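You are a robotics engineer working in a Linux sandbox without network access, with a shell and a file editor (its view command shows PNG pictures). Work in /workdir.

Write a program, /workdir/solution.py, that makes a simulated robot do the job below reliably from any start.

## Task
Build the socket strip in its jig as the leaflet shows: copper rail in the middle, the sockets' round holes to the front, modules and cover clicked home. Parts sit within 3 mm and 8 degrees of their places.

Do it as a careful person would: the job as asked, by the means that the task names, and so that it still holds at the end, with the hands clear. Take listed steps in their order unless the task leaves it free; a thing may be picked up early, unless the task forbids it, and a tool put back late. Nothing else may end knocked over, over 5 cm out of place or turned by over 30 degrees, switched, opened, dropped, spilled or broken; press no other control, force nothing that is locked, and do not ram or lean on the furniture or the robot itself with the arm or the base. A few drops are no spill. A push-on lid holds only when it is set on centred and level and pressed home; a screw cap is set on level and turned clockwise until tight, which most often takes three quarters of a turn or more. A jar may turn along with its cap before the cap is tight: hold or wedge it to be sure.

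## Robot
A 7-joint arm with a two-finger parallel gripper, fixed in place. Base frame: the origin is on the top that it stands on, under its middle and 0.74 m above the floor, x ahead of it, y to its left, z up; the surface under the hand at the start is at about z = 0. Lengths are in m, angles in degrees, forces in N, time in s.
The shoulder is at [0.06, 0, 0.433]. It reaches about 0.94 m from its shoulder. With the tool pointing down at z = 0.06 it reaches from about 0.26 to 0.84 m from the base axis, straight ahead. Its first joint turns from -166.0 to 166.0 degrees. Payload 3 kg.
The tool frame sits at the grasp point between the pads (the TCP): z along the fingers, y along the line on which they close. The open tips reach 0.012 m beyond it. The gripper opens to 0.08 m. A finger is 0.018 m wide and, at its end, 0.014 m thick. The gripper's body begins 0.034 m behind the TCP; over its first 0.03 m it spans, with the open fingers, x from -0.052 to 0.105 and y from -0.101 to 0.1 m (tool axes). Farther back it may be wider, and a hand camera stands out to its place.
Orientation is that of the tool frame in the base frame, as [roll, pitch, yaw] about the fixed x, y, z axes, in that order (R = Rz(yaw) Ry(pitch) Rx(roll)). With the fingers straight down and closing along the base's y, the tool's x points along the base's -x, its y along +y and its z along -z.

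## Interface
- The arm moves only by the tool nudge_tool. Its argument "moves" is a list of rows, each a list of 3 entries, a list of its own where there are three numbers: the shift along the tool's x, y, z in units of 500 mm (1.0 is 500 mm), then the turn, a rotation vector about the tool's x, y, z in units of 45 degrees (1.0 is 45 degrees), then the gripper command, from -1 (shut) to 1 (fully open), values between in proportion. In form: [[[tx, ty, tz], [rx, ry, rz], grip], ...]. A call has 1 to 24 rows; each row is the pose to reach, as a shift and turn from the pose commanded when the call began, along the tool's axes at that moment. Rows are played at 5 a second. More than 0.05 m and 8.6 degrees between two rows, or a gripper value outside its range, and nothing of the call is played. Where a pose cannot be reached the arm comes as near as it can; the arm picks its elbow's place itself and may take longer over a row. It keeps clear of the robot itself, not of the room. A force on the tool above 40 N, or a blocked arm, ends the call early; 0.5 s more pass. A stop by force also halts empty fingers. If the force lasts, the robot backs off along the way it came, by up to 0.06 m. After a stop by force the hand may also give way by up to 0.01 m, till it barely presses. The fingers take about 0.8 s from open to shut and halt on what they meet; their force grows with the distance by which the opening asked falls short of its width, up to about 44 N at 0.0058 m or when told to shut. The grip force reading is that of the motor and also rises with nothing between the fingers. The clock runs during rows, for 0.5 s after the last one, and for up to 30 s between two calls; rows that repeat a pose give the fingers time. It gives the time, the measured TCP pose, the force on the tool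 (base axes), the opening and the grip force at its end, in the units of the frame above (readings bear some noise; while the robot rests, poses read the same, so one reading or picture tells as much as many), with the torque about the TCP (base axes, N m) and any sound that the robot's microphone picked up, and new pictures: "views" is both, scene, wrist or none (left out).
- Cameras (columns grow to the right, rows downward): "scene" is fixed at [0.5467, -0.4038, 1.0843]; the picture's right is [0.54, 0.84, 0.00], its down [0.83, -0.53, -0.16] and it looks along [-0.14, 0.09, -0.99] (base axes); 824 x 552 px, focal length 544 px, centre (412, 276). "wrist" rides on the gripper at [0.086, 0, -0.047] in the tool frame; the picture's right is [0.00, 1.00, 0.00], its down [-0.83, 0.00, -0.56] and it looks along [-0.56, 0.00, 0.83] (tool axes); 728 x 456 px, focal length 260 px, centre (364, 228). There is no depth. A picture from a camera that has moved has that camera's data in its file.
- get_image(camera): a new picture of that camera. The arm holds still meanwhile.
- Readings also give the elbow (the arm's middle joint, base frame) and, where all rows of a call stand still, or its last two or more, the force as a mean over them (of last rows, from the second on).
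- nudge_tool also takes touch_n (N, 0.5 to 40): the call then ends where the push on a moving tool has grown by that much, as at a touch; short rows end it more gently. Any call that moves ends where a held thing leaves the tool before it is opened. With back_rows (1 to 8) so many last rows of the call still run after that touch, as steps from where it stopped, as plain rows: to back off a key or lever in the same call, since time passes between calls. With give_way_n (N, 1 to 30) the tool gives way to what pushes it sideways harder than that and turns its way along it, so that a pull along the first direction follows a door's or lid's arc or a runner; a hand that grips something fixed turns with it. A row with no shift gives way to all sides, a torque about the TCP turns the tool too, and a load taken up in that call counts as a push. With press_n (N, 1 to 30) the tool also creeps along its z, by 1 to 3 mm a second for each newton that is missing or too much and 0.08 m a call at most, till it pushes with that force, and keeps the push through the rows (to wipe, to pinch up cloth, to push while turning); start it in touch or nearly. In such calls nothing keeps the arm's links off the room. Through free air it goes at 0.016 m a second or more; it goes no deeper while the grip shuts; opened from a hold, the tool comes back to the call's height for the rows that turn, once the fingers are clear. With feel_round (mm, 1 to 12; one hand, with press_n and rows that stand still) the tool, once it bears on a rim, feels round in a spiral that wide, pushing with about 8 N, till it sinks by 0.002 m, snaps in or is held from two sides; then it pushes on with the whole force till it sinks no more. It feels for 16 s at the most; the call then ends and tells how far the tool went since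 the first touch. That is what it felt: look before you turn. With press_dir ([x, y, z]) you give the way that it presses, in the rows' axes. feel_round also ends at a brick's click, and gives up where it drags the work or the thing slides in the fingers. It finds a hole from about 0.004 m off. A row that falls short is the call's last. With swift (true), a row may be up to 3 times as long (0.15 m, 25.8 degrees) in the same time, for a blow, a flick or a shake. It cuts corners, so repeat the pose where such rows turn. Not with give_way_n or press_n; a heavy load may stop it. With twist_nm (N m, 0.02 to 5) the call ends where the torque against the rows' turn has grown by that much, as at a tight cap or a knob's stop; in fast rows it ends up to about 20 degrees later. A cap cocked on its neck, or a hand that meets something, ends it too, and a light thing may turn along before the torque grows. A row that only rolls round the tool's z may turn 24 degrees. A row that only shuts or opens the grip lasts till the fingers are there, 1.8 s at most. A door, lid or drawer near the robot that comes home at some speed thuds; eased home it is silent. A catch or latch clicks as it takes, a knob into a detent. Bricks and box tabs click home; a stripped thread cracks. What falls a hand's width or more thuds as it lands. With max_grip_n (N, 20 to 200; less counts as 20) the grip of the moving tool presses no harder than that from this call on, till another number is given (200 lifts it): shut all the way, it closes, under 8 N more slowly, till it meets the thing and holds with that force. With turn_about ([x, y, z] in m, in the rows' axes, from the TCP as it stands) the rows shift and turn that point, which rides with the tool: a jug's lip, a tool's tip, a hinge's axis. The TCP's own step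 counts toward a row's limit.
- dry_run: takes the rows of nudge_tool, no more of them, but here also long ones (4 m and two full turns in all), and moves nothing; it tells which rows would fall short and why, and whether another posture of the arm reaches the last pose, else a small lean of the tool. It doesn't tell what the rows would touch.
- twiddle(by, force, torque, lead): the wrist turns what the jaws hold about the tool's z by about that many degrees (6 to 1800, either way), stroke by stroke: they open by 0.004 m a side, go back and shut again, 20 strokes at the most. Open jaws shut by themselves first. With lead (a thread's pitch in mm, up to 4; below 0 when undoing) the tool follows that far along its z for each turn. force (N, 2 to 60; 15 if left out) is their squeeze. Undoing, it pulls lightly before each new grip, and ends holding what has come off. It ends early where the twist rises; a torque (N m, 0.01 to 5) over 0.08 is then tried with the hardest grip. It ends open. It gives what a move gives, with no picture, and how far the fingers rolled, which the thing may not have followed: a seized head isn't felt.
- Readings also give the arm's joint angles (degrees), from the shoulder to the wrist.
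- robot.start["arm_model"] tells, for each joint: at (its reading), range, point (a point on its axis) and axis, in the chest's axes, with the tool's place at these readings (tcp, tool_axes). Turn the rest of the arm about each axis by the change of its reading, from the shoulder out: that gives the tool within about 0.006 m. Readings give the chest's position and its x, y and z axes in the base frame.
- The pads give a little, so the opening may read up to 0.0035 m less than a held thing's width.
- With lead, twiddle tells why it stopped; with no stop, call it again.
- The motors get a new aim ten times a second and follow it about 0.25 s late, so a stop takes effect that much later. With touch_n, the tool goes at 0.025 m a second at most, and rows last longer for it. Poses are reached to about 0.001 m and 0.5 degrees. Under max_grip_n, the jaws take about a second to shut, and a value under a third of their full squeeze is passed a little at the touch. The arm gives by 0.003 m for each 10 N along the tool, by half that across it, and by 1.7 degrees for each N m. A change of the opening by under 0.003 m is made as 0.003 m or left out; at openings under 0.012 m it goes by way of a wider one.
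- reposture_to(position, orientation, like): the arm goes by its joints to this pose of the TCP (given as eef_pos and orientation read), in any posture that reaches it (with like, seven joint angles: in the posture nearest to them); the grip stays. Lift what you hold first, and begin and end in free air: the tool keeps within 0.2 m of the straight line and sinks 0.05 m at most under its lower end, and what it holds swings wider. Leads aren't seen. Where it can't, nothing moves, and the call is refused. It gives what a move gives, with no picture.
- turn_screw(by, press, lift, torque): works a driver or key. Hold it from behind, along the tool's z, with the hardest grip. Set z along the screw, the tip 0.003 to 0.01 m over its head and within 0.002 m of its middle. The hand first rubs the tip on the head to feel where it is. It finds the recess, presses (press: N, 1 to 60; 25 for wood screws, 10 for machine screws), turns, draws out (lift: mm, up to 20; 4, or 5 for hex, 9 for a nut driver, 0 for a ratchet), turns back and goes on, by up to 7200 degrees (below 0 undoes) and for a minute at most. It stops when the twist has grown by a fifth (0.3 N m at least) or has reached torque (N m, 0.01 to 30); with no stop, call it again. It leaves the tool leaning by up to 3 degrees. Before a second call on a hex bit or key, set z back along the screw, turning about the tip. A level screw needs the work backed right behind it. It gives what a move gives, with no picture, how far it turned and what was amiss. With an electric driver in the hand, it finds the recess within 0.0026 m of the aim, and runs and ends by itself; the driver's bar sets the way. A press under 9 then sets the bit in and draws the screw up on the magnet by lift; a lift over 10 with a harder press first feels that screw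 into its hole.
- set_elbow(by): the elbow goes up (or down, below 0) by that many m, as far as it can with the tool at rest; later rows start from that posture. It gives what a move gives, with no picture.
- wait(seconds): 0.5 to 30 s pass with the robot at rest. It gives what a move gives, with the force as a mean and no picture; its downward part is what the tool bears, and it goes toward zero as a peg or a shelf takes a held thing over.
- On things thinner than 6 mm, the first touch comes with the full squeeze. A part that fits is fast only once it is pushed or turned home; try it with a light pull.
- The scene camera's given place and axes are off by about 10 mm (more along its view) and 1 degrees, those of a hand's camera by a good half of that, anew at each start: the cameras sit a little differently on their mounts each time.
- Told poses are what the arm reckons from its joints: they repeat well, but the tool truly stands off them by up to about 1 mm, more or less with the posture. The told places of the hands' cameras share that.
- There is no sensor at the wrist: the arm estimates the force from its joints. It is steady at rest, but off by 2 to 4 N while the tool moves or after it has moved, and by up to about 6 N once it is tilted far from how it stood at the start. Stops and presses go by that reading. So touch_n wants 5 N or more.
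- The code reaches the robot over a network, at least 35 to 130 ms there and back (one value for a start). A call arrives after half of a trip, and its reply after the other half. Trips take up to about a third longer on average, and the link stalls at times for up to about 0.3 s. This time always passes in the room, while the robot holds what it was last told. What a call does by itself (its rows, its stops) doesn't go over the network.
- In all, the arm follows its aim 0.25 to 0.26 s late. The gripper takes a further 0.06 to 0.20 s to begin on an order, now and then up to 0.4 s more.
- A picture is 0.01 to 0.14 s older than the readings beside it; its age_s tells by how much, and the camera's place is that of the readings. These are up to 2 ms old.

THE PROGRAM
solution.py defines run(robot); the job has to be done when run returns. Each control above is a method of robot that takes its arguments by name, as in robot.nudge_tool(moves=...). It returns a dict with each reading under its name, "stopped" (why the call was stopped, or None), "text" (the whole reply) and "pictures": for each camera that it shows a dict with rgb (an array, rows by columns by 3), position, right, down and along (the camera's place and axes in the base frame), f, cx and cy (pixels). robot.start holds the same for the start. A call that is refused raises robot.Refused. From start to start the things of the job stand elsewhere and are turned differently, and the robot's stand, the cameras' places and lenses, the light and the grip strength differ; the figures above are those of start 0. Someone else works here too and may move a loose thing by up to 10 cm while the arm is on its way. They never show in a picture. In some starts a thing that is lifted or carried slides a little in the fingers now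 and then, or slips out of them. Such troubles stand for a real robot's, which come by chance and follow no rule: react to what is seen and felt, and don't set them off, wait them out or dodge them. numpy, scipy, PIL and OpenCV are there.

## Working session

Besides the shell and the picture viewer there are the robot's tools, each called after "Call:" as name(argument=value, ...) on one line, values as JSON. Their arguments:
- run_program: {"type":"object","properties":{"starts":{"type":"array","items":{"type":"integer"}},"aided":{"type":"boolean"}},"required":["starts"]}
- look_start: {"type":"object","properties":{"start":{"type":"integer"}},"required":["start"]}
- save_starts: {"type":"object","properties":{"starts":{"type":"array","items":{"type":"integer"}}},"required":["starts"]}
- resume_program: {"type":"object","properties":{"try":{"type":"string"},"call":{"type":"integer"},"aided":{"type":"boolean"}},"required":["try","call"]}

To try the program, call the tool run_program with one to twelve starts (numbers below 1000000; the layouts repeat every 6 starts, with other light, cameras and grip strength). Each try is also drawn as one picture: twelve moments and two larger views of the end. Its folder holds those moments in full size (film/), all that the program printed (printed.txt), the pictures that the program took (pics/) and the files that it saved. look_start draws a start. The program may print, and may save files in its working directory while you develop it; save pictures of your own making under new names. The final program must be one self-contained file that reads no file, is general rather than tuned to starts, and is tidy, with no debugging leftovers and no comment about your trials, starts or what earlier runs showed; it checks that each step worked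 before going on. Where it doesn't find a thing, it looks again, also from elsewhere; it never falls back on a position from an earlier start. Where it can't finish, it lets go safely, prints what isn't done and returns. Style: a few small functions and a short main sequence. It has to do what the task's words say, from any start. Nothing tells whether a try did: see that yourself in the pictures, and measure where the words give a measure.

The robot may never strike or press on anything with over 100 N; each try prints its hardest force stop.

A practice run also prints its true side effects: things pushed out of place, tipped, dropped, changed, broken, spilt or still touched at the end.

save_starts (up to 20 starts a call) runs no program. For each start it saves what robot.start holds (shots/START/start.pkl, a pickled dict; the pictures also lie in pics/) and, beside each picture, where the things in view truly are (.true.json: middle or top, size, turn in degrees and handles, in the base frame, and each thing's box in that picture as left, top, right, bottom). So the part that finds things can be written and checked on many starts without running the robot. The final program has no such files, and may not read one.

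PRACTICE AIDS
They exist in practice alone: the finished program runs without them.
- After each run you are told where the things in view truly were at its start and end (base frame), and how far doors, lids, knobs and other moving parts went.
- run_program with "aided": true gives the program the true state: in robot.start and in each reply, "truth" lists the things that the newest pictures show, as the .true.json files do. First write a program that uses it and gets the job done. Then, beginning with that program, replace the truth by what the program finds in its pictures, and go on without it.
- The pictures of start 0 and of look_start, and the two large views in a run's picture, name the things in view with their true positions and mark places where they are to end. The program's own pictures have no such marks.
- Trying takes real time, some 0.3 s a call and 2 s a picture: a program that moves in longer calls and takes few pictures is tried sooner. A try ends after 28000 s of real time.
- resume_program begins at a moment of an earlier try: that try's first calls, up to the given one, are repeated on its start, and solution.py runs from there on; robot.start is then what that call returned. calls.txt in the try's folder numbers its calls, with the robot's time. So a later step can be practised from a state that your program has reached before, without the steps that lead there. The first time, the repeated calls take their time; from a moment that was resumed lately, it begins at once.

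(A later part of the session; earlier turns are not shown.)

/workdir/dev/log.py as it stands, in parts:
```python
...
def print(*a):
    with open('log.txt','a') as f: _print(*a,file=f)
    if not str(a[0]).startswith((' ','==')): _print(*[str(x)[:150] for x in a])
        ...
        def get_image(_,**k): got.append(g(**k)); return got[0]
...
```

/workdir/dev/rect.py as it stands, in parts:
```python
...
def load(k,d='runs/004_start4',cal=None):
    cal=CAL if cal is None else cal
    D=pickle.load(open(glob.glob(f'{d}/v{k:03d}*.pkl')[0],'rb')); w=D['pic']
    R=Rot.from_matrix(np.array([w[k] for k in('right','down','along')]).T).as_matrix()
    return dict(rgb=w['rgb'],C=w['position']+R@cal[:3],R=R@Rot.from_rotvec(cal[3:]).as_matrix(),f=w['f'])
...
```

Call:
run_program(starts=[139,140,141,142,143,144,145,146,147,148,149,150])

```text
start 139: the program ran to its end; ended at 622 s after 406 calls; force stops 0; side effects: none; picture: runs/066_start139/film.png
truly, at the start (base frame, m): bottom shell middle [0.3, -0.685, 0.007], turned 91.0 degrees; brass rail middle [0.08, -0.45, 0.013], turned 90.0 degrees; copper rail middle [0.05, -0.45, 0.013], turned 90.0 degrees; brass rail middle [0.11, -0.45, 0.013], turned 90.0 degrees; cord boot middle [0.133, -0.191, 0.014], turned 115.0 degrees; socket module middle [0.179, -0.705, 0.018], turned 91.0 degrees; socket module middle [0.201, -0.776, 0.018], turned 92.0 degrees; socket module middle [0.043, -0.643, 0.018], turned 67.0 degrees; socket module middle [0.112, -0.792, 0.018], turned 72.0 degrees; switch module middle [0.212, -0.14, 0.019], turned 114.0 degrees; breaker module middle [0.278, -0.236, 0.02], turned 60.0 degrees; charger module middle [-0.004, -0.37, 0.018], turned 107.0 degrees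; surge module middle [0.03, -0.22, 0.018], turned 95.0 degrees; strip cover middle [0.343, -0.268, 0.016], turned 90.0 degrees
truly, at the end (base frame, m): bottom shell middle [0.2, -0.442, 0.015], turned 90.0 degrees; cord boot middle [0.2, -0.617, 0.026], turned 90.0 degrees; socket module middle [0.2, -0.395, 0.03], turned 90.0 degrees; socket module middle [0.2, -0.441, 0.03], turned 90.0 degrees; socket module middle [0.2, -0.349, 0.03], turned 90.0 degrees; socket module middle [0.2, -0.487, 0.03], turned 90.0 degrees; switch module middle [0.2, -0.577, 0.031], turned 90.0 degrees; breaker module middle [0.2, -0.55, 0.032], turned 90.0 degrees; charger module middle [0.2, -0.303, 0.03], turned 89.0 degrees; surge module middle [0.2, -0.527, 0.03], turned 90.0 degrees; strip cover middle [0.2, -0.451, 0.032], turned 90.0 degrees; leaflet middle [-0.159, -0.505, 0.133], turned 87.0 degrees

start 140: the program ran to its end; ended at 1243 s after 618 calls; force stops 0; side effects: none; picture: runs/066_start140/film.png
truly, at the start (base frame, m): bottom shell middle [0.176, -0.364, 0.007], turned 2.0 degrees; brass rail middle [0.4, -0.13, 0.013], turned 0.0 degrees; copper rail middle [0.4, -0.1, 0.013], turned 0.0 degrees; brass rail middle [0.4, -0.16, 0.013], turned 0.0 degrees; cord boot middle [0.754, -0.121, 0.014], turned -6.0 degrees; socket module middle [0.13, -0.247, 0.018], turned -6.0 degrees; socket module middle [0.04, -0.205, 0.018], turned 8.0 degrees; socket module middle [0.256, -0.1, 0.018], turned 31.0 degrees; socket module middle [0.145, -0.152, 0.018], turned -6.0 degrees; switch module middle [0.684, -0.141, 0.019], turned 24.0 degrees; breaker module middle [0.759, -0.294, 0.02], turned 18.0 degrees; charger module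 middle [0.543, -0.143, 0.018], turned -8.0 degrees; surge module middle [0.658, -0.206, 0.018], turned -10.0 degrees; strip cover middle [0.609, -0.356, 0.016], turned 0.0 degrees; leaflet middle [0.421, 0.053, 0.133], turned 1.0 degrees
truly, at the end (base frame, m): bottom shell middle [0.409, -0.25, 0.015], turned 0.0 degrees; brass rail middle [0.4, -0.13, 0.013], turned 0.0 degrees; copper rail middle [0.4, -0.1, 0.013], turned 0.0 degrees; brass rail middle [0.4, -0.16, 0.013], turned 0.0 degrees; cord boot middle [0.754, -0.121, 0.014], turned -6.0 degrees; socket module middle [0.13, -0.247, 0.018], turned -6.0 degrees; socket module middle [0.04, -0.205, 0.018], turned 8.0 degrees; socket module middle [0.256, -0.1, 0.018], turned 31.0 degrees; socket module middle [0.145, -0.152, 0.018], turned -6.0 degrees; switch module middle [0.684, -0.141, 0.019], turned 24.0 degrees; breaker module middle [0.759, -0.294, 0.02], turned 18.0 degrees; charger module middle [0.543, -0.143, 0.018], turned -8.0 degrees; surge module middle [0.658, -0.206, 0.018], turned -10.0 degrees; strip cover middle [0.609, -0.356, 0.016], turned 0.0 degrees; leaflet middle [0.421, 0.053, 0.133], turned 1.0 degrees
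copper: the fingers are empty
copper: the fingers are empty
copper: the fingers are empty
copper: the fingers are empty
copper: the fingers are empty
copper: the fingers are empty
copper: the fingers are empty
copper: the fingers are empty
copper: the fingers are empty
copper: the fingers are empty
copper: the fingers are empty
copper: the fingers are empty
copper: the fingers are empty
copper: the fingers are empty
copper: the fingers are empty
copper: the fingers are empty
copper: the fingers are empty
copper: the fingers are empty
copper: the fingers are empty
copper: the fingers are empty
copper: the fingers are empty
copper: the fingers are empty
copper: the fingers are empty
copper: the fingers are empty
copper: the fingers are empty
copper: the fingers are empty
copper: the fingers are empty
copper: the fingers are empty
copper: the fingers are empty
copper: the fingers are empty
Stopped, as the copper couldn't be put in. Not put in: copper, brass, brass, socket, socket, socket, socket, charger, surge, switch, breaker, boot, cover.

start 141: the program ran to its end; ended at 574 s after 411 calls; force stops 0; side effects: none; picture: runs/066_start141/film.png
truly, at the start (base frame, m): bottom shell middle [0.299, -0.324, 0.007], turned 3.0 degrees; brass rail middle [0.45, -0.08, 0.013], turned 0.0 degrees; copper rail middle [0.45, -0.05, 0.013], turned 0.0 degrees; brass rail middle [0.45, -0.11, 0.013], turned 0.0 degrees; cord boot middle [0.753, -0.107, 0.014], turned -20.0 degrees; socket module middle [0.176, -0.239, 0.018], turned -9.0 degrees; socket module middle [0.057, -0.269, 0.018], turned 16.0 degrees; socket module middle [0.25, -0.034, 0.018], turned 13.0 degrees; socket module middle [0.185, -0.089, 0.018], turned 4.0 degrees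; switch module middle [0.736, -0.212, 0.019], turned -3.0 degrees; breaker module middle [0.788, -0.229, 0.02], turned -24.0 degrees; charger module middle [0.585, -0.096, 0.018], turned 35.0 degrees; surge module middle [0.659, -0.109, 0.018], turned 14.0 degrees; strip cover middle [0.704, -0.315, 0.016], turned 4.0 degrees; leaflet middle [0.514, 0.086, 0.133], turned 1.0 degrees
truly, at the end (base frame, m): bottom shell middle [0.458, -0.2, 0.015], turned 0.0 degrees; cord boot middle [0.284, -0.201, 0.026], turned 1.0 degrees; socket module middle [0.46, -0.2, 0.03], turned 0.0 degrees; socket module middle [0.415, -0.2, 0.03], turned 0.0 degrees; socket module middle [0.506, -0.2, 0.03], turned 0.0 degrees; socket module middle [0.553, -0.2, 0.03], turned 0.0 degrees; switch module middle [0.323, -0.2, 0.031], turned 0.0 degrees; breaker module middle [0.35, -0.2, 0.032], turned 0.0 degrees; charger module middle [0.597, -0.2, 0.03], turned 0.0 degrees; surge module middle [0.373, -0.2, 0.03], turned 0.0 degrees; strip cover middle [0.45, -0.2, 0.032], turned 0.0 degrees; leaflet middle [0.514, 0.086, 0.133], turned 1.0 degrees
brass: it didn't go in
cover: it didn't go in

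start 142: the program ran to its end; ended at 578 s after 403 calls; force stops 0; side effects: none; picture: runs/066_start142/film.png
truly, at the start (base frame, m): bottom shell middle [0.27, -0.302, 0.007], turned -7.0 degrees; brass rail middle [0.45, -0.08, 0.013], turned 0.0 degrees; copper rail middle [0.45, -0.05, 0.013], turned 0.0 degrees; brass rail middle [0.45, -0.11, 0.013], turned 0.0 degrees; cord boot middle [0.792, -0.144, 0.014], turned -26.0 degrees; socket module middle [0.188, -0.172, 0.018], turned -6.0 degrees; socket module middle [0.062, -0.205, 0.018], turned 24.0 degrees; socket module middle [0.263, -0.073, 0.018], turned 0.0 degrees; socket module middle [0.192, -0.013, 0.018], turned 29.0 degrees; switch module middle [0.718, -0.191, 0.019], turned 8.0 degrees; breaker module middle [0.719, -0.134, 0.02], turned 15.0 degrees; charger module middle [0.659, -0.081, 0.018], turned -24.0 degrees; surge module middle [0.726, -0.069, 0.018], turned -30.0 degrees; strip cover middle [0.706, -0.313, 0.016], turned 8.0 degrees; leaflet middle [0.494, 0.119, 0.133], turned -16.0 degrees
truly, at the end (base frame, m): bottom shell middle [0.458, -0.2, 0.015], turned 0.0 degrees; cord boot middle [0.284, -0.2, 0.026], turned 0.0 degrees; socket module middle [0.461, -0.2, 0.03], turned 0.0 degrees; socket module middle [0.507, -0.2, 0.03], turned 0.0 degrees; socket module middle [0.414, -0.2, 0.03], turned 0.0 degrees; socket module middle [0.553, -0.2, 0.03], turned 0.0 degrees; switch module middle [0.323, -0.2, 0.031], turned 0.0 degrees; breaker module middle [0.35, -0.2, 0.032], turned 0.0 degrees; charger module middle [0.597, -0.2, 0.03], turned 0.0 degrees; surge module middle [0.373, -0.2, 0.03], turned 0.0 degrees; strip cover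 middle [0.45, -0.2, 0.032], turned 0.0 degrees; leaflet middle [0.494, 0.119, 0.133], turned -16.0 degrees

start 143: the program ran to its end; ended at 638 s after 453 calls; force stops 0; side effects: none; picture: runs/066_start143/film.png
truly, at the start (base frame, m): bottom shell middle [0.247, -0.371, 0.007], turned 8.0 degrees; brass rail middle [0.4, -0.13, 0.013], turned 0.0 degrees; copper rail middle [0.4, -0.1, 0.013], turned 0.0 degrees; brass rail middle [0.4, -0.16, 0.013], turned 0.0 degrees; cord boot middle [0.704, -0.178, 0.014], turned 43.0 degrees; socket module middle [0.147, -0.232, 0.018], turned 31.0 degrees; socket module middle [0.01, -0.209, 0.018], turned -38.0 degrees; socket module middle [0.225, -0.058, 0.018], turned 7.0 degrees; socket module middle [0.209, -0.126, 0.018], turned 2.0 degrees; switch module middle [0.654, -0.3, 0.019], turned 3.0 degrees; breaker module middle [0.701, -0.245, 0.02], turned 8.0 degrees; charger module middle [0.619, -0.114, 0.018], turned 13.0 degrees; surge module middle [0.623, -0.198, 0.018], turned -3.0 degrees; strip cover middle [0.633, -0.378, 0.016], turned 5.0 degrees; leaflet middle [0.477, 0.042, 0.133], turned 1.0 degrees
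truly, at the end (base frame, m): bottom shell middle [0.408, -0.25, 0.015], turned 0.0 degrees; cord boot middle [0.233, -0.251, 0.026], turned 0.0 degrees; socket module middle [0.364, -0.25, 0.03], turned 0.0 degrees; socket module middle [0.411, -0.25, 0.03], turned 0.0 degrees; socket module middle [0.503, -0.25, 0.03], turned 0.0 degrees; socket module middle [0.457, -0.25, 0.03], turned 0.0 degrees; switch module middle [0.273, -0.25, 0.031], turned 0.0 degrees; breaker module middle [0.3, -0.25, 0.032], turned 0.0 degrees; charger module middle [0.547, -0.25, 0.03], turned 0.0 degrees; surge module middle [0.323, -0.25, 0.03], turned 0.0 degrees; strip cover middle [0.4, -0.25, 0.032], turned 0.0 degrees; leaflet middle [0.477, 0.042, 0.133], turned 1.0 degrees

start 144: the program ran to its end; ended at 535 s after 381 calls; force stops 0; side effects: none; picture: runs/066_start144/film.png
truly, at the start (base frame, m): bottom shell middle [0.293, -0.337, 0.007], turned -3.0 degrees; brass rail middle [0.452, -0.079, 0.013], turned 0.0 degrees; copper rail middle [0.45, -0.05, 0.013], turned 0.0 degrees; brass rail middle [0.44, -0.109, 0.013], turned 0.0 degrees; cord boot middle [0.761, -0.023, 0.014], turned 35.0 degrees; socket module middle [0.2, -0.252, 0.018], turned 13.0 degrees; socket module middle [0.05, -0.295, 0.018], turned -15.0 degrees; socket module middle [0.263, -0.102, 0.018], turned -14.0 degrees; socket module middle [0.117, -0.185, 0.018], turned 15.0 degrees; switch module middle [0.701, -0.204, 0.019], turned 0.0 degrees; breaker module middle [0.801, -0.166, 0.02], turned -24.0 degrees; charger module middle [0.561, -0.002, 0.018], turned 4.0 degrees; surge module middle [0.731, -0.147, 0.018], turned -11.0 degrees; strip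 cover middle [0.696, -0.313, 0.016], turned 6.0 degrees
truly, at the end (base frame, m): bottom shell middle [0.458, -0.2, 0.015], turned 0.0 degrees; cord boot middle [0.284, -0.2, 0.026], turned 0.0 degrees; socket module middle [0.46, -0.2, 0.03], turned 0.0 degrees; socket module middle [0.415, -0.2, 0.03], turned 0.0 degrees; socket module middle [0.507, -0.2, 0.03], turned 0.0 degrees; socket module middle [0.553, -0.2, 0.03], turned 0.0 degrees; switch module middle [0.323, -0.2, 0.031], turned 0.0 degrees; breaker module middle [0.35, -0.2, 0.032], turned 0.0 degrees; charger module middle [0.597, -0.2, 0.03], turned 0.0 degrees; surge module middle [0.373, -0.2, 0.03], turned 0.0 degrees; strip cover middle [0.45, -0.2, 0.032], turned 0.0 degrees; leaflet middle [0.543, 0.142, 0.133], turned 1.0 degrees

start 145: the program ran to its end; ended at 601 s after 406 calls; force stops 0; side effects: none; picture: runs/066_start145/film.png
truly, at the start (base frame, m): bottom shell middle [0.3, -0.685, 0.007], turned 91.0 degrees; brass rail middle [0.08, -0.45, 0.013], turned 90.0 degrees; copper rail middle [0.05, -0.45, 0.013], turned 90.0 degrees; brass rail middle [0.11, -0.45, 0.013], turned 90.0 degrees; cord boot middle [0.133, -0.191, 0.014], turned 115.0 degrees; socket module middle [0.179, -0.705, 0.018], turned 91.0 degrees; socket module middle [0.201, -0.776, 0.018], turned 92.0 degrees; socket module middle [0.043, -0.643, 0.018], turned 67.0 degrees; socket module middle [0.112, -0.792, 0.018], turned 72.0 degrees; switch module middle [0.212, -0.14, 0.019], turned 114.0 degrees; breaker module middle [0.278, -0.236, 0.02], turned 60.0 degrees; charger module middle [-0.004, -0.37, 0.018], turned 107.0 degrees; surge module middle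 [0.03, -0.22, 0.018], turned 95.0 degrees; strip cover middle [0.343, -0.268, 0.016], turned 90.0 degrees; leaflet middle [-0.159, -0.505, 0.133], turned 87.0 degrees
truly, at the end (base frame, m): bottom shell middle [0.2, -0.442, 0.015], turned 90.0 degrees; cord boot middle [0.201, -0.617, 0.026], turned 90.0 degrees; socket module middle [0.2, -0.395, 0.03], turned 90.0 degrees; socket module middle [0.2, -0.441, 0.03], turned 90.0 degrees; socket module middle [0.2, -0.349, 0.03], turned 90.0 degrees; socket module middle [0.2, -0.487, 0.03], turned 90.0 degrees; switch module middle [0.2, -0.577, 0.031], turned 89.0 degrees; breaker module middle [0.2, -0.55, 0.032], turned 90.0 degrees; charger module middle [0.2, -0.303, 0.03], turned 90.0 degrees; surge module middle [0.2, -0.527, 0.03], turned 90.0 degrees; strip cover middle [0.2, -0.451, 0.032], turned 90.0 degrees; leaflet middle [-0.159, -0.505, 0.133], turned 87.0 degrees

start 146: the program ran to its end; ended at 644 s after 444 calls; force stops 0; side effects: none; picture: runs/066_start146/film.png
truly, at the start (base frame, m): bottom shell middle [0.176, -0.364, 0.007], turned 2.0 degrees; brass rail middle [0.4, -0.13, 0.013], turned 0.0 degrees; copper rail middle [0.4, -0.1, 0.013], turned 0.0 degrees; brass rail middle [0.4, -0.16, 0.013], turned 0.0 degrees; cord boot middle [0.754, -0.121, 0.014], turned -6.0 degrees; socket module middle [0.13, -0.247, 0.018], turned -6.0 degrees; socket module middle [0.04, -0.205, 0.018], turned 8.0 degrees; socket module middle [0.256, -0.1, 0.018], turned 31.0 degrees; switch module middle [0.684, -0.141, 0.019], turned 24.0 degrees; breaker module middle [0.759, -0.294, 0.02], turned 18.0 degrees; charger module middle [0.543, -0.143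, 0.018], turned -8.0 degrees; surge module middle [0.658, -0.206, 0.018], turned -10.0 degrees; strip cover middle [0.609, -0.356, 0.016], turned 0.0 degrees; leaflet middle [0.421, 0.053, 0.133], turned 1.0 degrees
truly, at the end (base frame, m): bottom shell middle [0.408, -0.25, 0.015], turned 0.0 degrees; cord boot middle [0.234, -0.25, 0.026], turned 0.0 degrees; socket module middle [0.365, -0.25, 0.03], turned -1.0 degrees; socket module middle [0.457, -0.25, 0.03], turned 0.0 degrees; socket module middle [0.411, -0.25, 0.03], turned 0.0 degrees; socket module middle [0.503, -0.25, 0.03], turned 0.0 degrees; switch module middle [0.273, -0.249, 0.031], turned 0.0 degrees; breaker module middle [0.3, -0.249, 0.032], turned 0.0 degrees; charger module middle [0.547, -0.25, 0.03], turned 0.0 degrees; surge module middle [0.323, -0.249, 0.03], turned 0.0 degrees; strip cover middle [0.4, -0.25, 0.032], turned 0.0 degrees; leaflet middle [0.421, 0.053, 0.133], turned 1.0 degrees
brass: the fingers are empty
brass: the fingers are empty

start 147: the program ran to its end; ended at 732 s after 442 calls; force stops 0; side effects: none; picture: runs/066_start147/film.png
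truly, at the start (base frame, m): bottom shell middle [0.299, -0.324, 0.007], turned 3.0 degrees; brass rail middle [0.45, -0.08, 0.013], turned 0.0 degrees; copper rail middle [0.45, -0.05, 0.013], turned 0.0 degrees; brass rail middle [0.45, -0.11, 0.013], turned 0.0 degrees; cord boot middle [0.753, -0.107, 0.014], turned -20.0 degrees; socket module middle [0.176, -0.239, 0.018], turned -9.0 degrees; socket module middle [0.057, -0.269, 0.018], turned 16.0 degrees; socket module middle [0.25, -0.034, 0.018], turned 13.0 degrees; socket module middle [0.185, -0.089, 0.018], turned 4.0 degrees; switch module middle [0.736, -0.212, 0.019], turned -3.0 degrees; breaker module middle [0.788, -0.229, 0.02], turned -24.0 degrees; charger module middle [0.585, -0.096, 0.018], turned 35.0 degrees; surge module middle [0.659, -0.109, 0.018], turned 14.0 degrees; strip cover middle [0.704, -0.315, 0.016], turned 4.0 degrees; leaflet middle [0.514, 0.086, 0.133], turned 1.0 degrees
truly, at the end (base frame, m): bottom shell middle [0.459, -0.2, 0.015], turned 0.0 degrees; cord boot middle [0.284, -0.199, 0.026], turned 0.0 degrees; socket module middle [0.461, -0.2, 0.03], turned 0.0 degrees; socket module middle [0.415, -0.2, 0.03], turned 0.0 degrees; socket module middle [0.553, -0.2, 0.03], turned 0.0 degrees; socket module middle [0.507, -0.2, 0.03], turned 0.0 degrees; switch module middle [0.324, -0.199, 0.031], turned 0.0 degrees; breaker module middle [0.351, -0.199, 0.032], turned 0.0 degrees; charger module middle [0.598, -0.2, 0.03], turned 0.0 degrees; surge module middle [0.374, -0.199, 0.03], turned 0.0 degrees; strip cover middle [0.45, -0.2, 0.032], turned 0.0 degrees; leaflet middle [0.514, 0.086, 0.133], turned 1.0 degrees
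brass: the fingers are empty
socket: the fingers are empty

start 148: the program ran to its end; ended at 585 s after 411 calls; force stops 0; side effects: none; picture: runs/066_start148/film.png
truly, at the start (base frame, m): bottom shell middle [0.27, -0.302, 0.007], turned -7.0 degrees; brass rail middle [0.45, -0.08, 0.013], turned 0.0 degrees; copper rail middle [0.45, -0.05, 0.013], turned 0.0 degrees; brass rail middle [0.45, -0.11, 0.013], turned 0.0 degrees; cord boot middle [0.792, -0.144, 0.014], turned -26.0 degrees; socket module middle [0.188, -0.172, 0.018], turned -6.0 degrees; socket module middle [0.062, -0.205, 0.018], turned 24.0 degrees; socket module middle [0.263, -0.073, 0.018], turned 0.0 degrees; socket module middle [0.192, -0.013, 0.018], turned 29.0 degrees; switch module middle [0.718, -0.191, 0.019], turned 8.0 degrees; breaker module middle [0.719, -0.134, 0.02], turned 15.0 degrees; charger module middle [0.659, -0.081, 0.018], turned -24.0 degrees; surge module middle [0.726, -0.069, 0.018], turned -30.0 degrees; strip cover middle [0.706, -0.313, 0.016], turned 8.0 degrees; leaflet middle [0.494, 0.119, 0.133], turned -16.0 degrees
truly, at the end (base frame, m): bottom shell middle [0.458, -0.2, 0.015], turned 0.0 degrees; cord boot middle [0.284, -0.2, 0.026], turned 0.0 degrees; socket module middle [0.46, -0.2, 0.03], turned 0.0 degrees; socket module middle [0.507, -0.2, 0.03], turned 0.0 degrees; socket module middle [0.414, -0.2, 0.03], turned 0.0 degrees; socket module middle [0.553, -0.2, 0.03], turned 0.0 degrees; switch module middle [0.323, -0.2, 0.031], turned 0.0 degrees; breaker module middle [0.35, -0.2, 0.032], turned 0.0 degrees; charger module middle [0.597, -0.2, 0.03], turned 0.0 degrees; surge module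 middle [0.373, -0.2, 0.03], turned 0.0 degrees; strip cover middle [0.45, -0.2, 0.032], turned 0.0 degrees; leaflet middle [0.494, 0.119, 0.133], turned -16.0 degrees
brass: it didn't go in
brass: it didn't go in

start 149: the program ran to its end; ended at 754 s after 484 calls; force stops 0; side effects: none; picture: runs/066_start149/film.png
truly, at the start (base frame, m): bottom shell middle [0.247, -0.371, 0.007], turned 8.0 degrees; brass rail middle [0.4, -0.13, 0.013], turned 0.0 degrees; copper rail middle [0.4, -0.1, 0.013], turned 0.0 degrees; brass rail middle [0.4, -0.16, 0.013], turned 0.0 degrees; cord boot middle [0.704, -0.178, 0.014], turned 43.0 degrees; socket module middle [0.147, -0.232, 0.018], turned 31.0 degrees; socket module middle [0.01, -0.209, 0.018], turned -38.0 degrees; socket module middle [0.225, -0.058, 0.018], turned 7.0 degrees; socket module middle [0.209, -0.126, 0.018], turned 2.0 degrees; switch module middle [0.654, -0.3, 0.019], turned 3.0 degrees; breaker module middle [0.701, -0.245, 0.02], turned 8.0 degrees; charger module middle [0.619, -0.114, 0.018], turned 13.0 degrees; surge module middle [0.623, -0.198, 0.018], turned -3.0 degrees; strip cover middle [0.633, -0.378, 0.016], turned 5.0 degrees; leaflet middle [0.477, 0.042, 0.133], turned 1.0 degrees
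truly, at the end (base frame, m): bottom shell middle [0.409, -0.25, 0.015], turned 0.0 degrees; cord boot middle [0.235, -0.25, 0.026], turned 0.0 degrees; socket module middle [0.503, -0.25, 0.03], turned 0.0 degrees; socket module middle [0.365, -0.25, 0.03], turned 0.0 degrees; socket module middle [0.457, -0.25, 0.03], turned 0.0 degrees; socket module middle [0.411, -0.25, 0.03], turned 0.0 degrees; switch module middle [0.274, -0.25, 0.031], turned 0.0 degrees; breaker module middle [0.301, -0.25, 0.032], turned 0.0 degrees; charger module middle [0.548, -0.25, 0.03], turned 0.0 degrees; surge module middle [0.324, -0.25, 0.03], turned 0.0 degrees; strip cover middle [0.4, -0.25, 0.032], turned 0.0 degrees; leaflet middle [0.477, 0.042, 0.133], turned 1.0 degrees
brass: the fingers are empty
socket: the fingers are empty

start 150: the program ran to its end; ended at 602 s after 445 calls; force stops 0; side effects: none; picture: runs/066_start150/film.png
truly, at the start (base frame, m): bottom shell middle [0.293, -0.337, 0.007], turned -3.0 degrees; brass rail middle [0.452, -0.079, 0.013], turned 0.0 degrees; copper rail middle [0.45, -0.05, 0.013], turned 0.0 degrees; brass rail middle [0.44, -0.109, 0.013], turned 0.0 degrees; cord boot middle [0.761, -0.023, 0.014], turned 35.0 degrees; socket module middle [0.2, -0.252, 0.018], turned 13.0 degrees; socket module middle [0.05, -0.295, 0.018], turned -15.0 degrees; socket module middle [0.263, -0.102, 0.018], turned -14.0 degrees; socket module middle [0.117, -0.185, 0.018], turned 15.0 degrees; switch module middle [0.701, -0.204, 0.019], turned 0.0 degrees; breaker module middle [0.801, -0.166, 0.02], turned -24.0 degrees; charger module middle [0.561, -0.002, 0.018], turned 4.0 degrees; surge module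 middle [0.731, -0.147, 0.018], turned -11.0 degrees; strip cover middle [0.696, -0.313, 0.016], turned 6.0 degrees
truly, at the end (base frame, m): bottom shell middle [0.459, -0.2, 0.015], turned 0.0 degrees; cord boot middle [0.284, -0.201, 0.026], turned 0.0 degrees; socket module middle [0.46, -0.2, 0.03], turned 0.0 degrees; socket module middle [0.415, -0.2, 0.03], turned 0.0 degrees; socket module middle [0.507, -0.2, 0.03], turned 0.0 degrees; socket module middle [0.553, -0.2, 0.03], turned 0.0 degrees; switch module middle [0.324, -0.2, 0.031], turned 0.0 degrees; breaker module middle [0.351, -0.2, 0.032], turned 0.0 degrees; charger module middle [0.598, -0.2, 0.03], turned 0.0 degrees; surge module middle [0.374, -0.2, 0.03], turned 0.0 degrees; strip cover middle [0.45, -0.2, 0.032], turned 0.0 degrees; leaflet middle [0.543, 0.142, 0.133], turned 1.0 degrees
socket: it didn't go in
boot: it didn't go in
```

View /workdir/runs/066_start140/film.png

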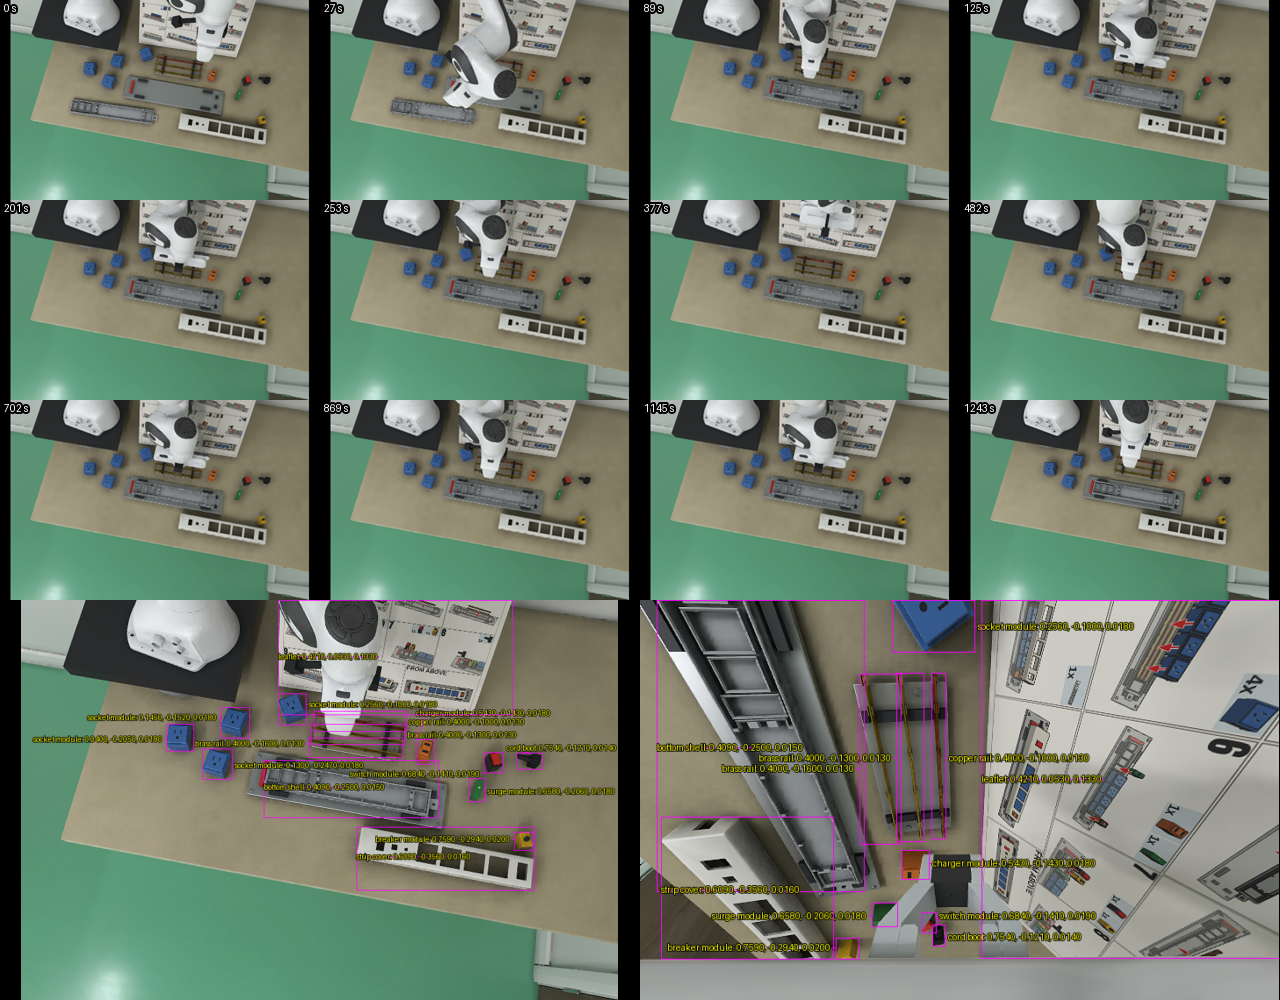

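```bash
cd /workdir; ls runs/066_start140 runs/066_start140/pics | head -80; head -70 runs/066_start140/calls.txt; cat dev/ov.py
```

```text
runs/066_start140:
calls.txt
film
film.png
pics
printed.txt
solution.py

runs/066_start140/pics:
000_scene.json
000_scene.png
000_wrist.json
000_wrist.png
005_wrist.json
005_wrist.png
007_wrist.json
007_wrist.png
010_wrist.json
010_wrist.png
012_wrist.json
012_wrist.png
014_wrist.json
014_wrist.png
017_wrist.json
017_wrist.png
019_wrist.json
019_wrist.png
021_wrist.json
021_wrist.png
024_wrist.json
024_wrist.png
026_wrist.json
026_wrist.png
029_wrist.json
029_wrist.png
034_wrist.json
034_wrist.png
043_wrist.json
043_wrist.png
051_wrist.json
051_wrist.png
055_wrist.json
055_wrist.png
064_wrist.json
064_wrist.png
068_wrist.json
068_wrist.png
072_wrist.json
072_wrist.png
075_wrist.json
075_wrist.png
078_wrist.json
078_wrist.png
086_wrist.json
086_wrist.png
091_wrist.json
091_wrist.png
094_wrist.json
094_wrist.png
097_wrist.json
097_wrist.png
100_wrist.json
100_wrist.png
108_wrist.json
108_wrist.png
113_wrist.json
113_wrist.png
116_wrist.json
116_wrist.png
119_wrist.json
119_wrist.png
122_wrist.json
122_wrist.png
130_wrist.json
130_wrist.png
134_wrist.json
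134_wrist.png
138_wrist.json
138_wrist.png
141_wrist.json
1 1.4 s nudge_tool
2 3.3 s reposture_to
3 5.0 s reposture_to
4 5.1 s get_image
5 8.8 s reposture_to
6 8.8 s get_image
7 12.7 s reposture_to
8 12.7 s get_image
9 15.2 s reposture_to
10 15.3 s get_image
11 17.5 s reposture_to
12 17.5 s get_image
13 19.4 s reposture_to
14 19.5 s get_image
15 21.7 s reposture_to
16 21.8 s get_image
17 23.9 s reposture_to
18 23.9 s get_image
19 27.0 s reposture_to
20 27.1 s get_image
21 29.1 s reposture_to
22 29.1 s get_image
23 32.5 s reposture_to
24 32.6 s get_image
25 64.5 s reposture_to
26 66.3 s reposture_to
27 68.1 s nudge_tool
28 68.1 s get_image
29 70.6 s nudge_tool
30 71.5 s nudge_tool
31 73.9 s nudge_tool
32 75.4 s nudge_tool
33 76.6 s nudge_tool
34 78.6 s reposture_to
35 78.6 s get_image
36 80.6 s nudge_tool
37 82.7 s nudge_tool
38 83.4 s nudge_tool
39 84.2 s nudge_tool
40 85.9 s nudge_tool
41 87.1 s nudge_tool
42 87.1 s get_image
43 89.1 s reposture_to
44 90.9 s nudge_tool
45 90.9 s get_image
46 92.5 s nudge_tool
47 94.9 s nudge_tool
48 96.2 s nudge_tool
49 97.2 s nudge_tool
50 98.5 s nudge_tool
51 101.2 s reposture_to
52 101.3 s get_image
53 103.5 s reposture_to
54 105.2 s reposture_to
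55 106.2 s reposture_to
56 106.2 s get_image
57 107.4 s reposture_to
58 109.5 s reposture_to
59 109.5 s get_image
60 125.0 s reposture_to
61 125.1 s get_image
62 129.0 s reposture_to
63 130.3 s nudge_tool
64 130.4 s get_image
65 131.5 s nudge_tool
66 133.8 s nudge_tool
67 135.2 s nudge_tool
68 136.2 s nudge_tool
69 137.4 s nudge_tool
70 139.9 s reposture_to
exec(open('/workdir/dev/tools.py').read())
np.set_printoptions(suppress=True,linewidth=160)
def state(run,k):
    f=sorted(glob.glob(f'/workdir/runs/{run}*/v{int(k):03d}.pkl'))[0]; D=pickle.load(open(f,'rb'))
    v=View(D['pic'],D['width'],D['mount'].copy()); sc=Scene(); sc.bench=D['bench']; sc.vacant=D.get('vacant',[]); sc.load=None; sc.enough=D.get('enough',.46); v.truth=D.get('truth')
    for kind,pose,ih,seated in D['things']:
        t=Thing(kind,pose); t.seated=seated; t.in_hand=ih; sc.things.append(t)
        if ih is not None: t.pose=v.tool@ih; sc.load=t
    for t,l,f in zip(sc.things,D.get('lost',()),D.get('forms',())): t.lost=l; t.form=f
    v.joints=D['joints']
    return v,sc
def raw(v,x0,y0,x1,y1,s):
    return cv2.resize(np.clip(v.rgb[y0:y1,x0:x1,::-1],0,255).astype(np.uint8),None,fx=s,fy=s,interpolation=cv2.INTER_CUBIC)
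```

```bash
cd /workdir; cat runs/066_start140/pics/055_wrist.json; echo; python - <<'E'
import cv2,numpy as np,json
d='runs/066_start140/pics/'
ns=[51,55,64,78,86,108]
im=[cv2.imread(f'{d}{n:03d}_wrist.png') for n in ns]
for n,i in zip(ns,im):
    cv2.putText(i,str(n),(5,20),0,.7,(0,255,255),2); J=json.load(open(f'{d}{n:03d}_wrist.json')); print(n,np.round(J['position'],4),np.round(J['along'],2),np.round(J['right'],2))
cv2.imwrite('/tmp/m140.png',np.vstack([np.hstack(im[i:i+2]) for i in (0,2,4)]))
E
cat dev/tools.py | head -30; ls dev
```

```text
{"position": [0.2895, -0.1146, 0.1089], "right": [-0.0028, 0.9844, 0.1756], "down": [0.8257, -0.0967, 0.5557], "along": [0.564, 0.1465, -0.8126], "f": 259.5, "cx": 364.0, "cy": 228.0, "age_s": 0.048}
51 [ 0.316  -0.2488  0.1119] [ 0.56 -0.   -0.83] [ 0.  1. -0.]
55 [ 0.2895 -0.1146  0.1089] [ 0.56  0.15 -0.81] [-0.    0.98  0.18]
64 [ 0.4521 -0.1945  0.1922] [-0.   -0.16 -0.99] [ 1.  0. -0.]
78 [ 0.2902 -0.1139  0.1088] [ 0.56  0.14 -0.81] [0.   0.98 0.17]
86 [ 0.4516 -0.1943  0.1923] [-0.   -0.16 -0.99] [ 1.  0. -0.]
108 [ 0.4524 -0.1935  0.1928] [-0.   -0.16 -0.99] [ 1. -0. -0.]
import pickle,glob,sys,os
for f in sorted(glob.glob('/workdir/src/[a-e]_*.py')): exec(open(f).read())
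MOUNT4=np.array([3.27,3.91,2.43,-0.227,0.038,-0.062])
def loadv(d,k,mount):
    D=pickle.load(open(glob.glob(f'/workdir/runs/{d}/v{k:03d}*.pkl')[0],'rb')); v=View(D['pic'],D['width'],mount); v.name=f'{d}/{k}'; v.truth=D.get('truth'); return v
def overlay(v,items,things=(),scale=3,crop=True,pad=15,reach=1.5,size=None):
    P=[]
    for shape,T in items:
        pts=apply(T,shape.points); s=v.sees(pts,things)&shape.shows(v.camera[:3,3],T)
        if s.any():
            pl,n,w=v.edges(pts[s],(shape.tangents@T[:3,:3].T)[s],shape.bright[s],reach); P.append((v.project(pts[s]),pl,w))
    if not P: return np.zeros((50,50,3),np.uint8)
    px,pl,w=[np.concatenate(a) for a in zip(*P)]
    lo=np.maximum(px.min(0)-pad,0).astype(int) if crop else np.array([0,0]); hi=np.minimum(px.max(0)+pad,[728,456]).astype(int) if crop else np.array([728,456])
    if size: scale=min(size[0]/(hi-lo)[0],size[1]/(hi-lo)[1])
    im=cv2.resize(np.clip(v.rgb[lo[1]:hi[1],lo[0]:hi[0],::-1],0,255).astype(np.uint8),None,fx=scale,fy=scale,interpolation=cv2.INTER_CUBIC)
    for p,q,ww in zip(px,pl,w):
        good=ww*np.exp(-((p-q)**2).sum())>0.4
        cv2.circle(im,tuple(np.round(((p-lo+0.5)*scale-0.5)*8).astype(int)),9,(0,255,0) if good else (255,0,255),-1,cv2.LINE_AA,3)
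    return im
def sheet(ims,cols,out='/tmp/a.png'):
    rows=[ims[i:i+cols] for i in range(0,len(ims),cols)]; R=[]
    for r in rows:
        H=max(i.shape[0] for i in r); R.append(np.hstack([np.pad(i,((0,H-i.shape[0]+4),(0,4),(0,0))) for i in r]))
    W=max(i.shape[1] for i in R); cv2.imwrite(out,np.vstack([np.pad(i,((0,0),(0,W-i.shape[1]),(0,0))) for i in R]))
def show(T): return f"{(T[:3,3]*1000).round(2)} {turn_of(T@turn(z=-yaw_of(T)))[:2].round(2)} yaw {yaw_of(T):.2f}"
def learn(make,P0,groups,fixed=(),iters=6,sig=1.0,viewsig=0.25,reaches=(3,2,1.5,1.5,1.5,1.5),zsig=0.3):
    """groups: list of [pose, views, things]; optimises model parameters, poses, small per-view shifts"""
    names=[k for k in P0 if k not in fixed]; P=dict(P0)
    def raw(P):
arm0.py
calib0.py
data.py
drop.py
drop2.py
drop3.py
e1.py
e2.py
e3.py
e4.py
ed.py
l.sh
l_cover.py
l_jig.py
l_mod.py
l_rail.py
l_shell.py
log.py
mk.sh
mont.py
ov.py
pics.py
r69.py
rect.py
res.py
t_127.py
t_57.py
t_71.py
t_acc.py
t_bad.py
t_boot.py
t_cal.py
t_case.py
t_case2.py
t_flip.py
t_gap.py
t_ins.py
t_joint.py
t_joint2.py
t_lens.py
t_moved.py
t_near.py
t_near2.py
t_plan.py
t_press.py
t_rake.py
t_rake2.py
t_right.py
t_search.py
t_swing.py
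t_swing2.py
t_tip.py
t_wide.py
t_wide2.py
tomo.py
tools.py
x0.py
x1.py
xlib.py
```

View /tmp/m140.png

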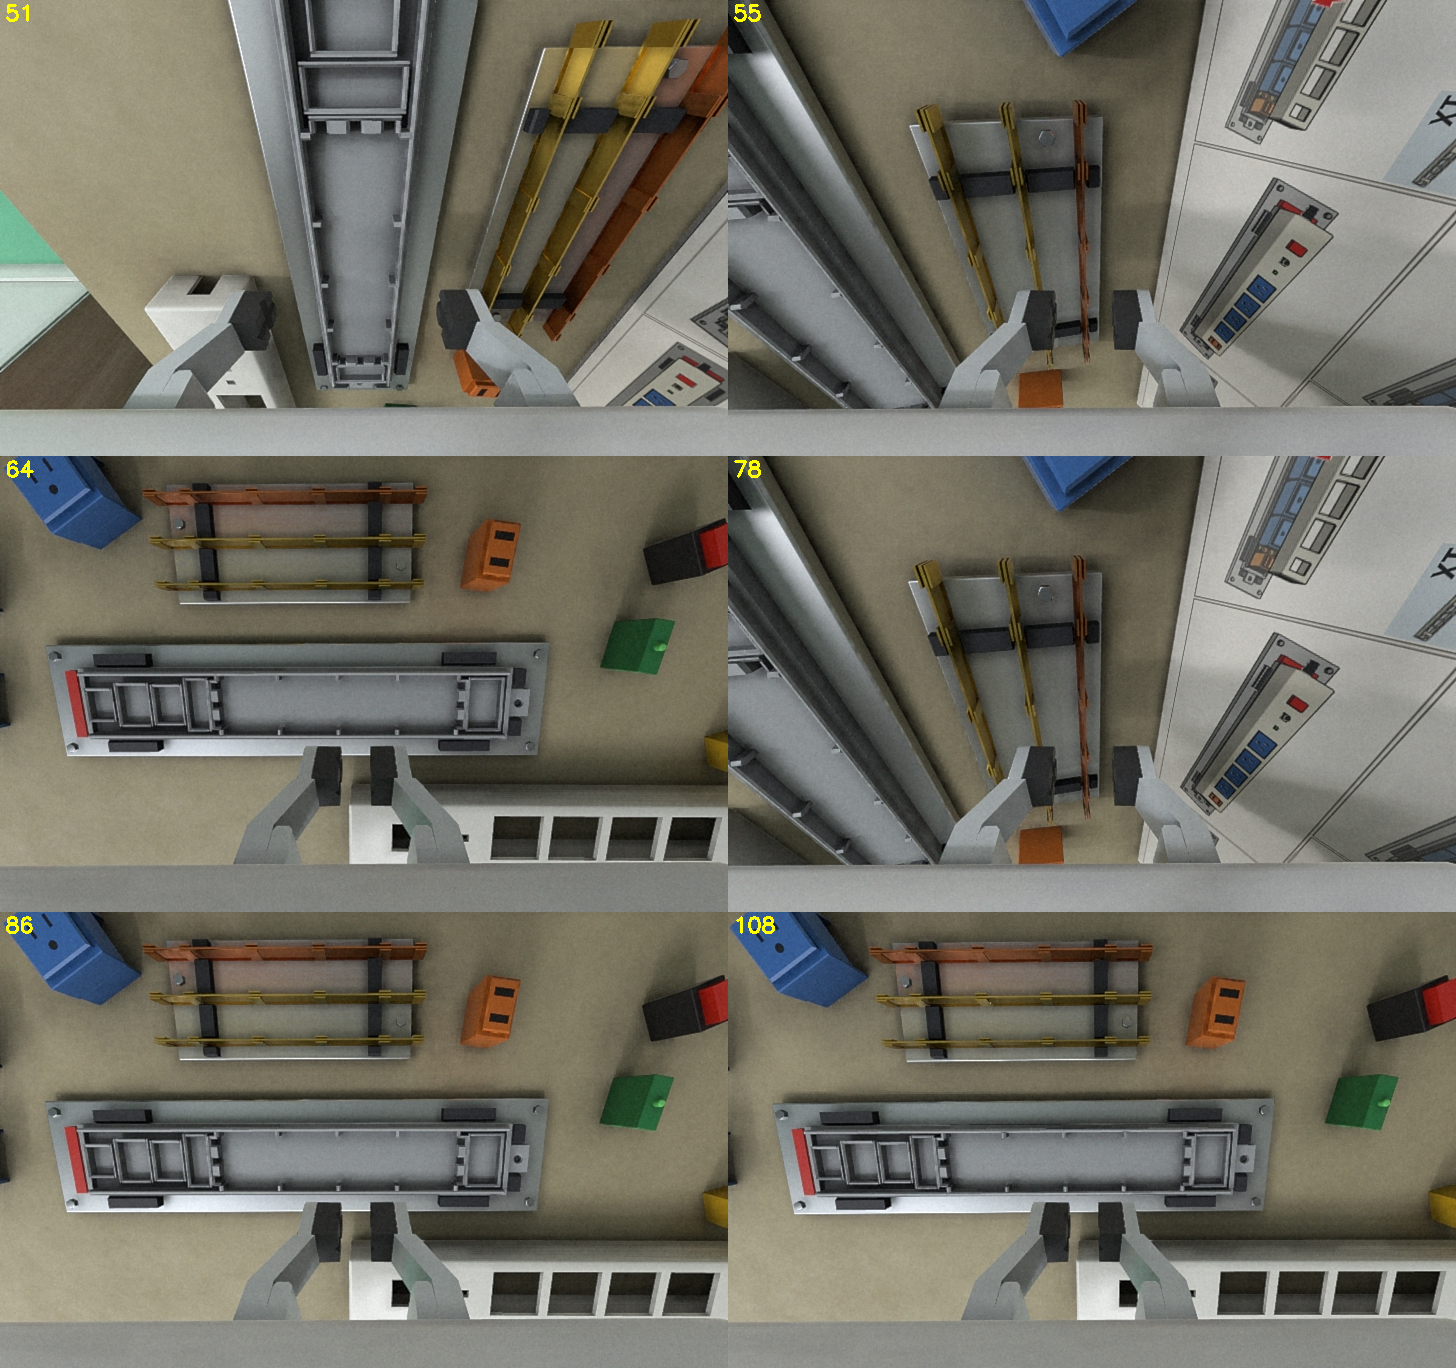

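```bash
cd /workdir; cat > solution.py <<'E'
def say(tag, r):
    print(tag, r["eef_pos"], r["orientation"], r["wrist_force"], "w", r["width"], "g", r["grip_force"], r["stopped"])
def run(robot):
    say("at", robot.start)
    robot.get_image(camera="wrist")
    say("grip", robot.nudge_tool(moves=[[[0,0,0],[0,0,0],-1]]*3))
    say("wait", robot.wait(seconds=1))
    robot.get_image(camera="wrist")
    say("lift", robot.nudge_tool(moves=[[[0,0,-0.04],[0,0,0],-1],[[0,0,-0.09],[0,0,0],-1]]))
    robot.get_image(camera="wrist")
E
for s in 146 134 128; do python - <<E
import json,glob
d=glob.glob('runs/06[06]_start$s')[0]
for f in sorted(glob.glob(d+'/pics/*_wrist.json'))[13:18]:
    J=json.load(open(f)); print($s,f[-14:-11],J['position'],J['right'])
E
done
grep -h -A8 "^  plan copper\|^  plan brass" runs/05[0-9]*/log.txt | grep "move grip" | grep -v "g0\.[0-9]$" | awk '{print $(NF-1),$NF}' | sort | uniq -c | sort -k2,2 | awk '{printf "%s %s %s; ", $1,$2,$3}' | cut -c1-1500
```

```text
146 045 [0.3142, -0.2543, 0.1145] [-0.0064, 1.0, -0.0003]
146 057 [0.3137, -0.2509, 0.1092] [0.0009, 1.0, 0.0001]
146 060 [0.2863, -0.1214, 0.1174] [-0.005, 0.9852, 0.1711]
146 069 [0.3192, -0.2541, 0.1306] [-0.0056, 1.0, -0.0004]
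146 085 [0.2974, -0.2518, 0.1291] [0.0033, 1.0, 0.0032]
134 041 [0.314, -0.2484, 0.1142] [-0.0064, 1.0, 0.0009]
134 052 [0.3141, -0.2488, 0.1106] [0.0059, 1.0, 0.0007]
134 056 [0.2864, -0.1159, 0.1171] [0.0016, 0.9843, 0.1766]
134 063 [0.3186, -0.2474, 0.1297] [0.0028, 1.0, -0.0035]
134 078 [0.297, -0.249, 0.1303] [0.0031, 1.0, 0.0041]
128 044 [0.3165, -0.2503, 0.1144] [-0.0033, 1.0, 0.0032]
128 053 [0.3151, -0.2498, 0.1213] [0.0051, 1.0, -0.0031]
128 057 [0.2887, -0.1183, 0.1177] [0.0018, 0.9851, 0.1719]
128 065 [0.3218, -0.2503, 0.1296] [0.0029, 1.0, -0.0028]
128 080 [0.2994, -0.2499, 0.1302] [0.0042, 1.0, -0.0004]
1 w0.0 g27.8; 1 w0.0 g28.5; 2 w0.0 g27.5; 2 w0.0 g28.0; 1 w11.7 g35.9; 1 w11.8 g35.9; 1 w3.1 g38.9; 1 w3.1 g40.2; 1 w3.1 g40.9; 1 w3.1 g41.0; 1 w3.1 g41.3; 1 w3.1 g42.9; 1 w3.1 g43.1; 1 w3.2 g30.2; 1 w3.2 g32.0; 1 w3.2 g32.2; 1 w3.2 g34.6; 1 w3.2 g35.1; 1 w3.2 g35.2; 1 w3.2 g35.8; 1 w3.2 g36.0; 1 w3.2 g37.7; 1 w3.2 g37.8; 1 w3.2 g38.0; 1 w3.2 g38.1; 1 w3.2 g38.3; 1 w3.2 g38.5; 1 w3.2 g38.6; 1 w3.2 g38.9; 1 w3.2 g39.1; 1 w3.2 g39.2; 1 w3.2 g41.9; 1 w3.2 g42.2; 1 w3.2 g42.4; 1 w3.2 g42.5; 1 w3.2 g43.3; 1 w3.2 g43.6; 1 w3.2 g43.8; 2 w3.2 g29.9; 2 w3.2 g35.9; 2 w3.2 g36.9; 2 w3.2 g40.0; 2 w3.2 g41.8; 2 w3.2 g42.3; 2 w3.2 g44.0; 1 w3.3 g34.6; 1 w3.3 g36.0; 1 w3.3 g36.2; 1 w3.3 g37.9; 1 w3.3 g38.3; 1 w3.3 g38.4; 1 w3.3 g38.6; 1 w3.3 g39.0; 1 w3.3 g39.1; 1 w3.3 g40.8; 2 w3.3 g41.2; 1 w3.4 g27.7; 1 w3.4 g28.0; 1 w3.4 g29.3; 1 w3.4 g29.7; 1 w3.4 g29.8; 1 w3.4 g30.1; 1 w3.4 g30.2; 1 w3.4 g30.3; 1 w3.4 g31.0; 1 w3.4 g32.0; 1 w3.4 g32.2; 1 w3.4 g32.6; 1 w3.4 g34.2; 1 w3.4 g34.3; 1 w3.4 g34.9; 1 w3.4 g35.2; 1 w3.4 g38.8; 1 w3.4 g39.0; 1 w3.4 g40.4; 2 w3.4 g27.9; 2 w3.4 g31.6; 2 w3.4 g32.1; 2 w3.4 g34.4; 2 w3.4 g34.5; 2 w3.4 g40.2; 1 w3.5 g29.4; 1 w3.5 g29.7; 1 w3.5 g30.6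; 1 w3.6 g28.0; 
```

Call:
resume_program(try="066_start140", call=47)

```text
start 140: the program ran to its end; ended at 99 s after 6 calls; force stops 0; side effects: none; picture: runs/067_start140/film.png
truly, at the start (base frame, m): bottom shell middle [0.176, -0.364, 0.007], turned 2.0 degrees; brass rail middle [0.4, -0.13, 0.013], turned 0.0 degrees; copper rail middle [0.4, -0.1, 0.013], turned 0.0 degrees; brass rail middle [0.4, -0.16, 0.013], turned 0.0 degrees; cord boot middle [0.754, -0.121, 0.014], turned -6.0 degrees; socket module middle [0.13, -0.247, 0.018], turned -6.0 degrees; socket module middle [0.04, -0.205, 0.018], turned 8.0 degrees; socket module middle [0.256, -0.1, 0.018], turned 31.0 degrees; socket module middle [0.145, -0.152, 0.018], turned -6.0 degrees; switch module middle [0.684, -0.141, 0.019], turned 24.0 degrees; breaker module middle [0.759, -0.294, 0.02], turned 18.0 degrees; charger module middle [0.543, -0.143, 0.018], turned -8.0 degrees; surge module middle [0.658, -0.206, 0.018], turned -10.0 degrees; strip cover middle [0.609, -0.356, 0.016], turned 0.0 degrees; leaflet middle [0.421, 0.053, 0.133], turned 1.0 degrees
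truly, at the end (base frame, m): bottom shell middle [0.409, -0.25, 0.015], turned 0.0 degrees; brass rail middle [0.4, -0.13, 0.013], turned 0.0 degrees; copper rail middle [0.4, -0.1, 0.013], turned 0.0 degrees; brass rail middle [0.4, -0.16, 0.013], turned 0.0 degrees; cord boot middle [0.754, -0.121, 0.014], turned -6.0 degrees; socket module middle [0.13, -0.247, 0.018], turned -6.0 degrees; socket module middle [0.04, -0.205, 0.018], turned 8.0 degrees; socket module middle [0.256, -0.1, 0.018], turned 31.0 degrees; socket module middle [0.145, -0.152, 0.018], turned -6.0 degrees; switch module middle [0.684, -0.141, 0.019], turned 24.0 degrees; breaker module middle [0.759, -0.294, 0.02], turned 18.0 degrees; charger module middle [0.543, -0.143, 0.018], turned -8.0 degrees; surge module middle [0.658, -0.206, 0.018], turned -10.0 degrees; strip cover middle [0.609, -0.356, 0.016], turned 0.0 degrees; leaflet middle [0.421, 0.053, 0.133], turned 1.0 degrees
at [0.3698, -0.1028, 0.0338] [170.1, -0.3, -179.8] [-0.1, 0.8, 1.6] w 0.0139 g 0.0 None
grip [0.3697, -0.1027, 0.0338] [170.1, -0.3, -179.8] [0.1, 0.9, 1.6] w 0.0 g 23.6 None
wait [0.3697, -0.1027, 0.0339] [170.1, -0.3, -179.8] [0.2, 0.8, 1.7] w 0.0 g 24.4 None
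lift [0.3697, -0.1104, 0.0786] [170.1, -0.2, -179.9] [0.9, 0.9, 1.2] w 0.0 g 24.0 None
```

```bash
cd /workdir; cp /tmp/solution_066.py solution.py
```

```text
(no output)
```

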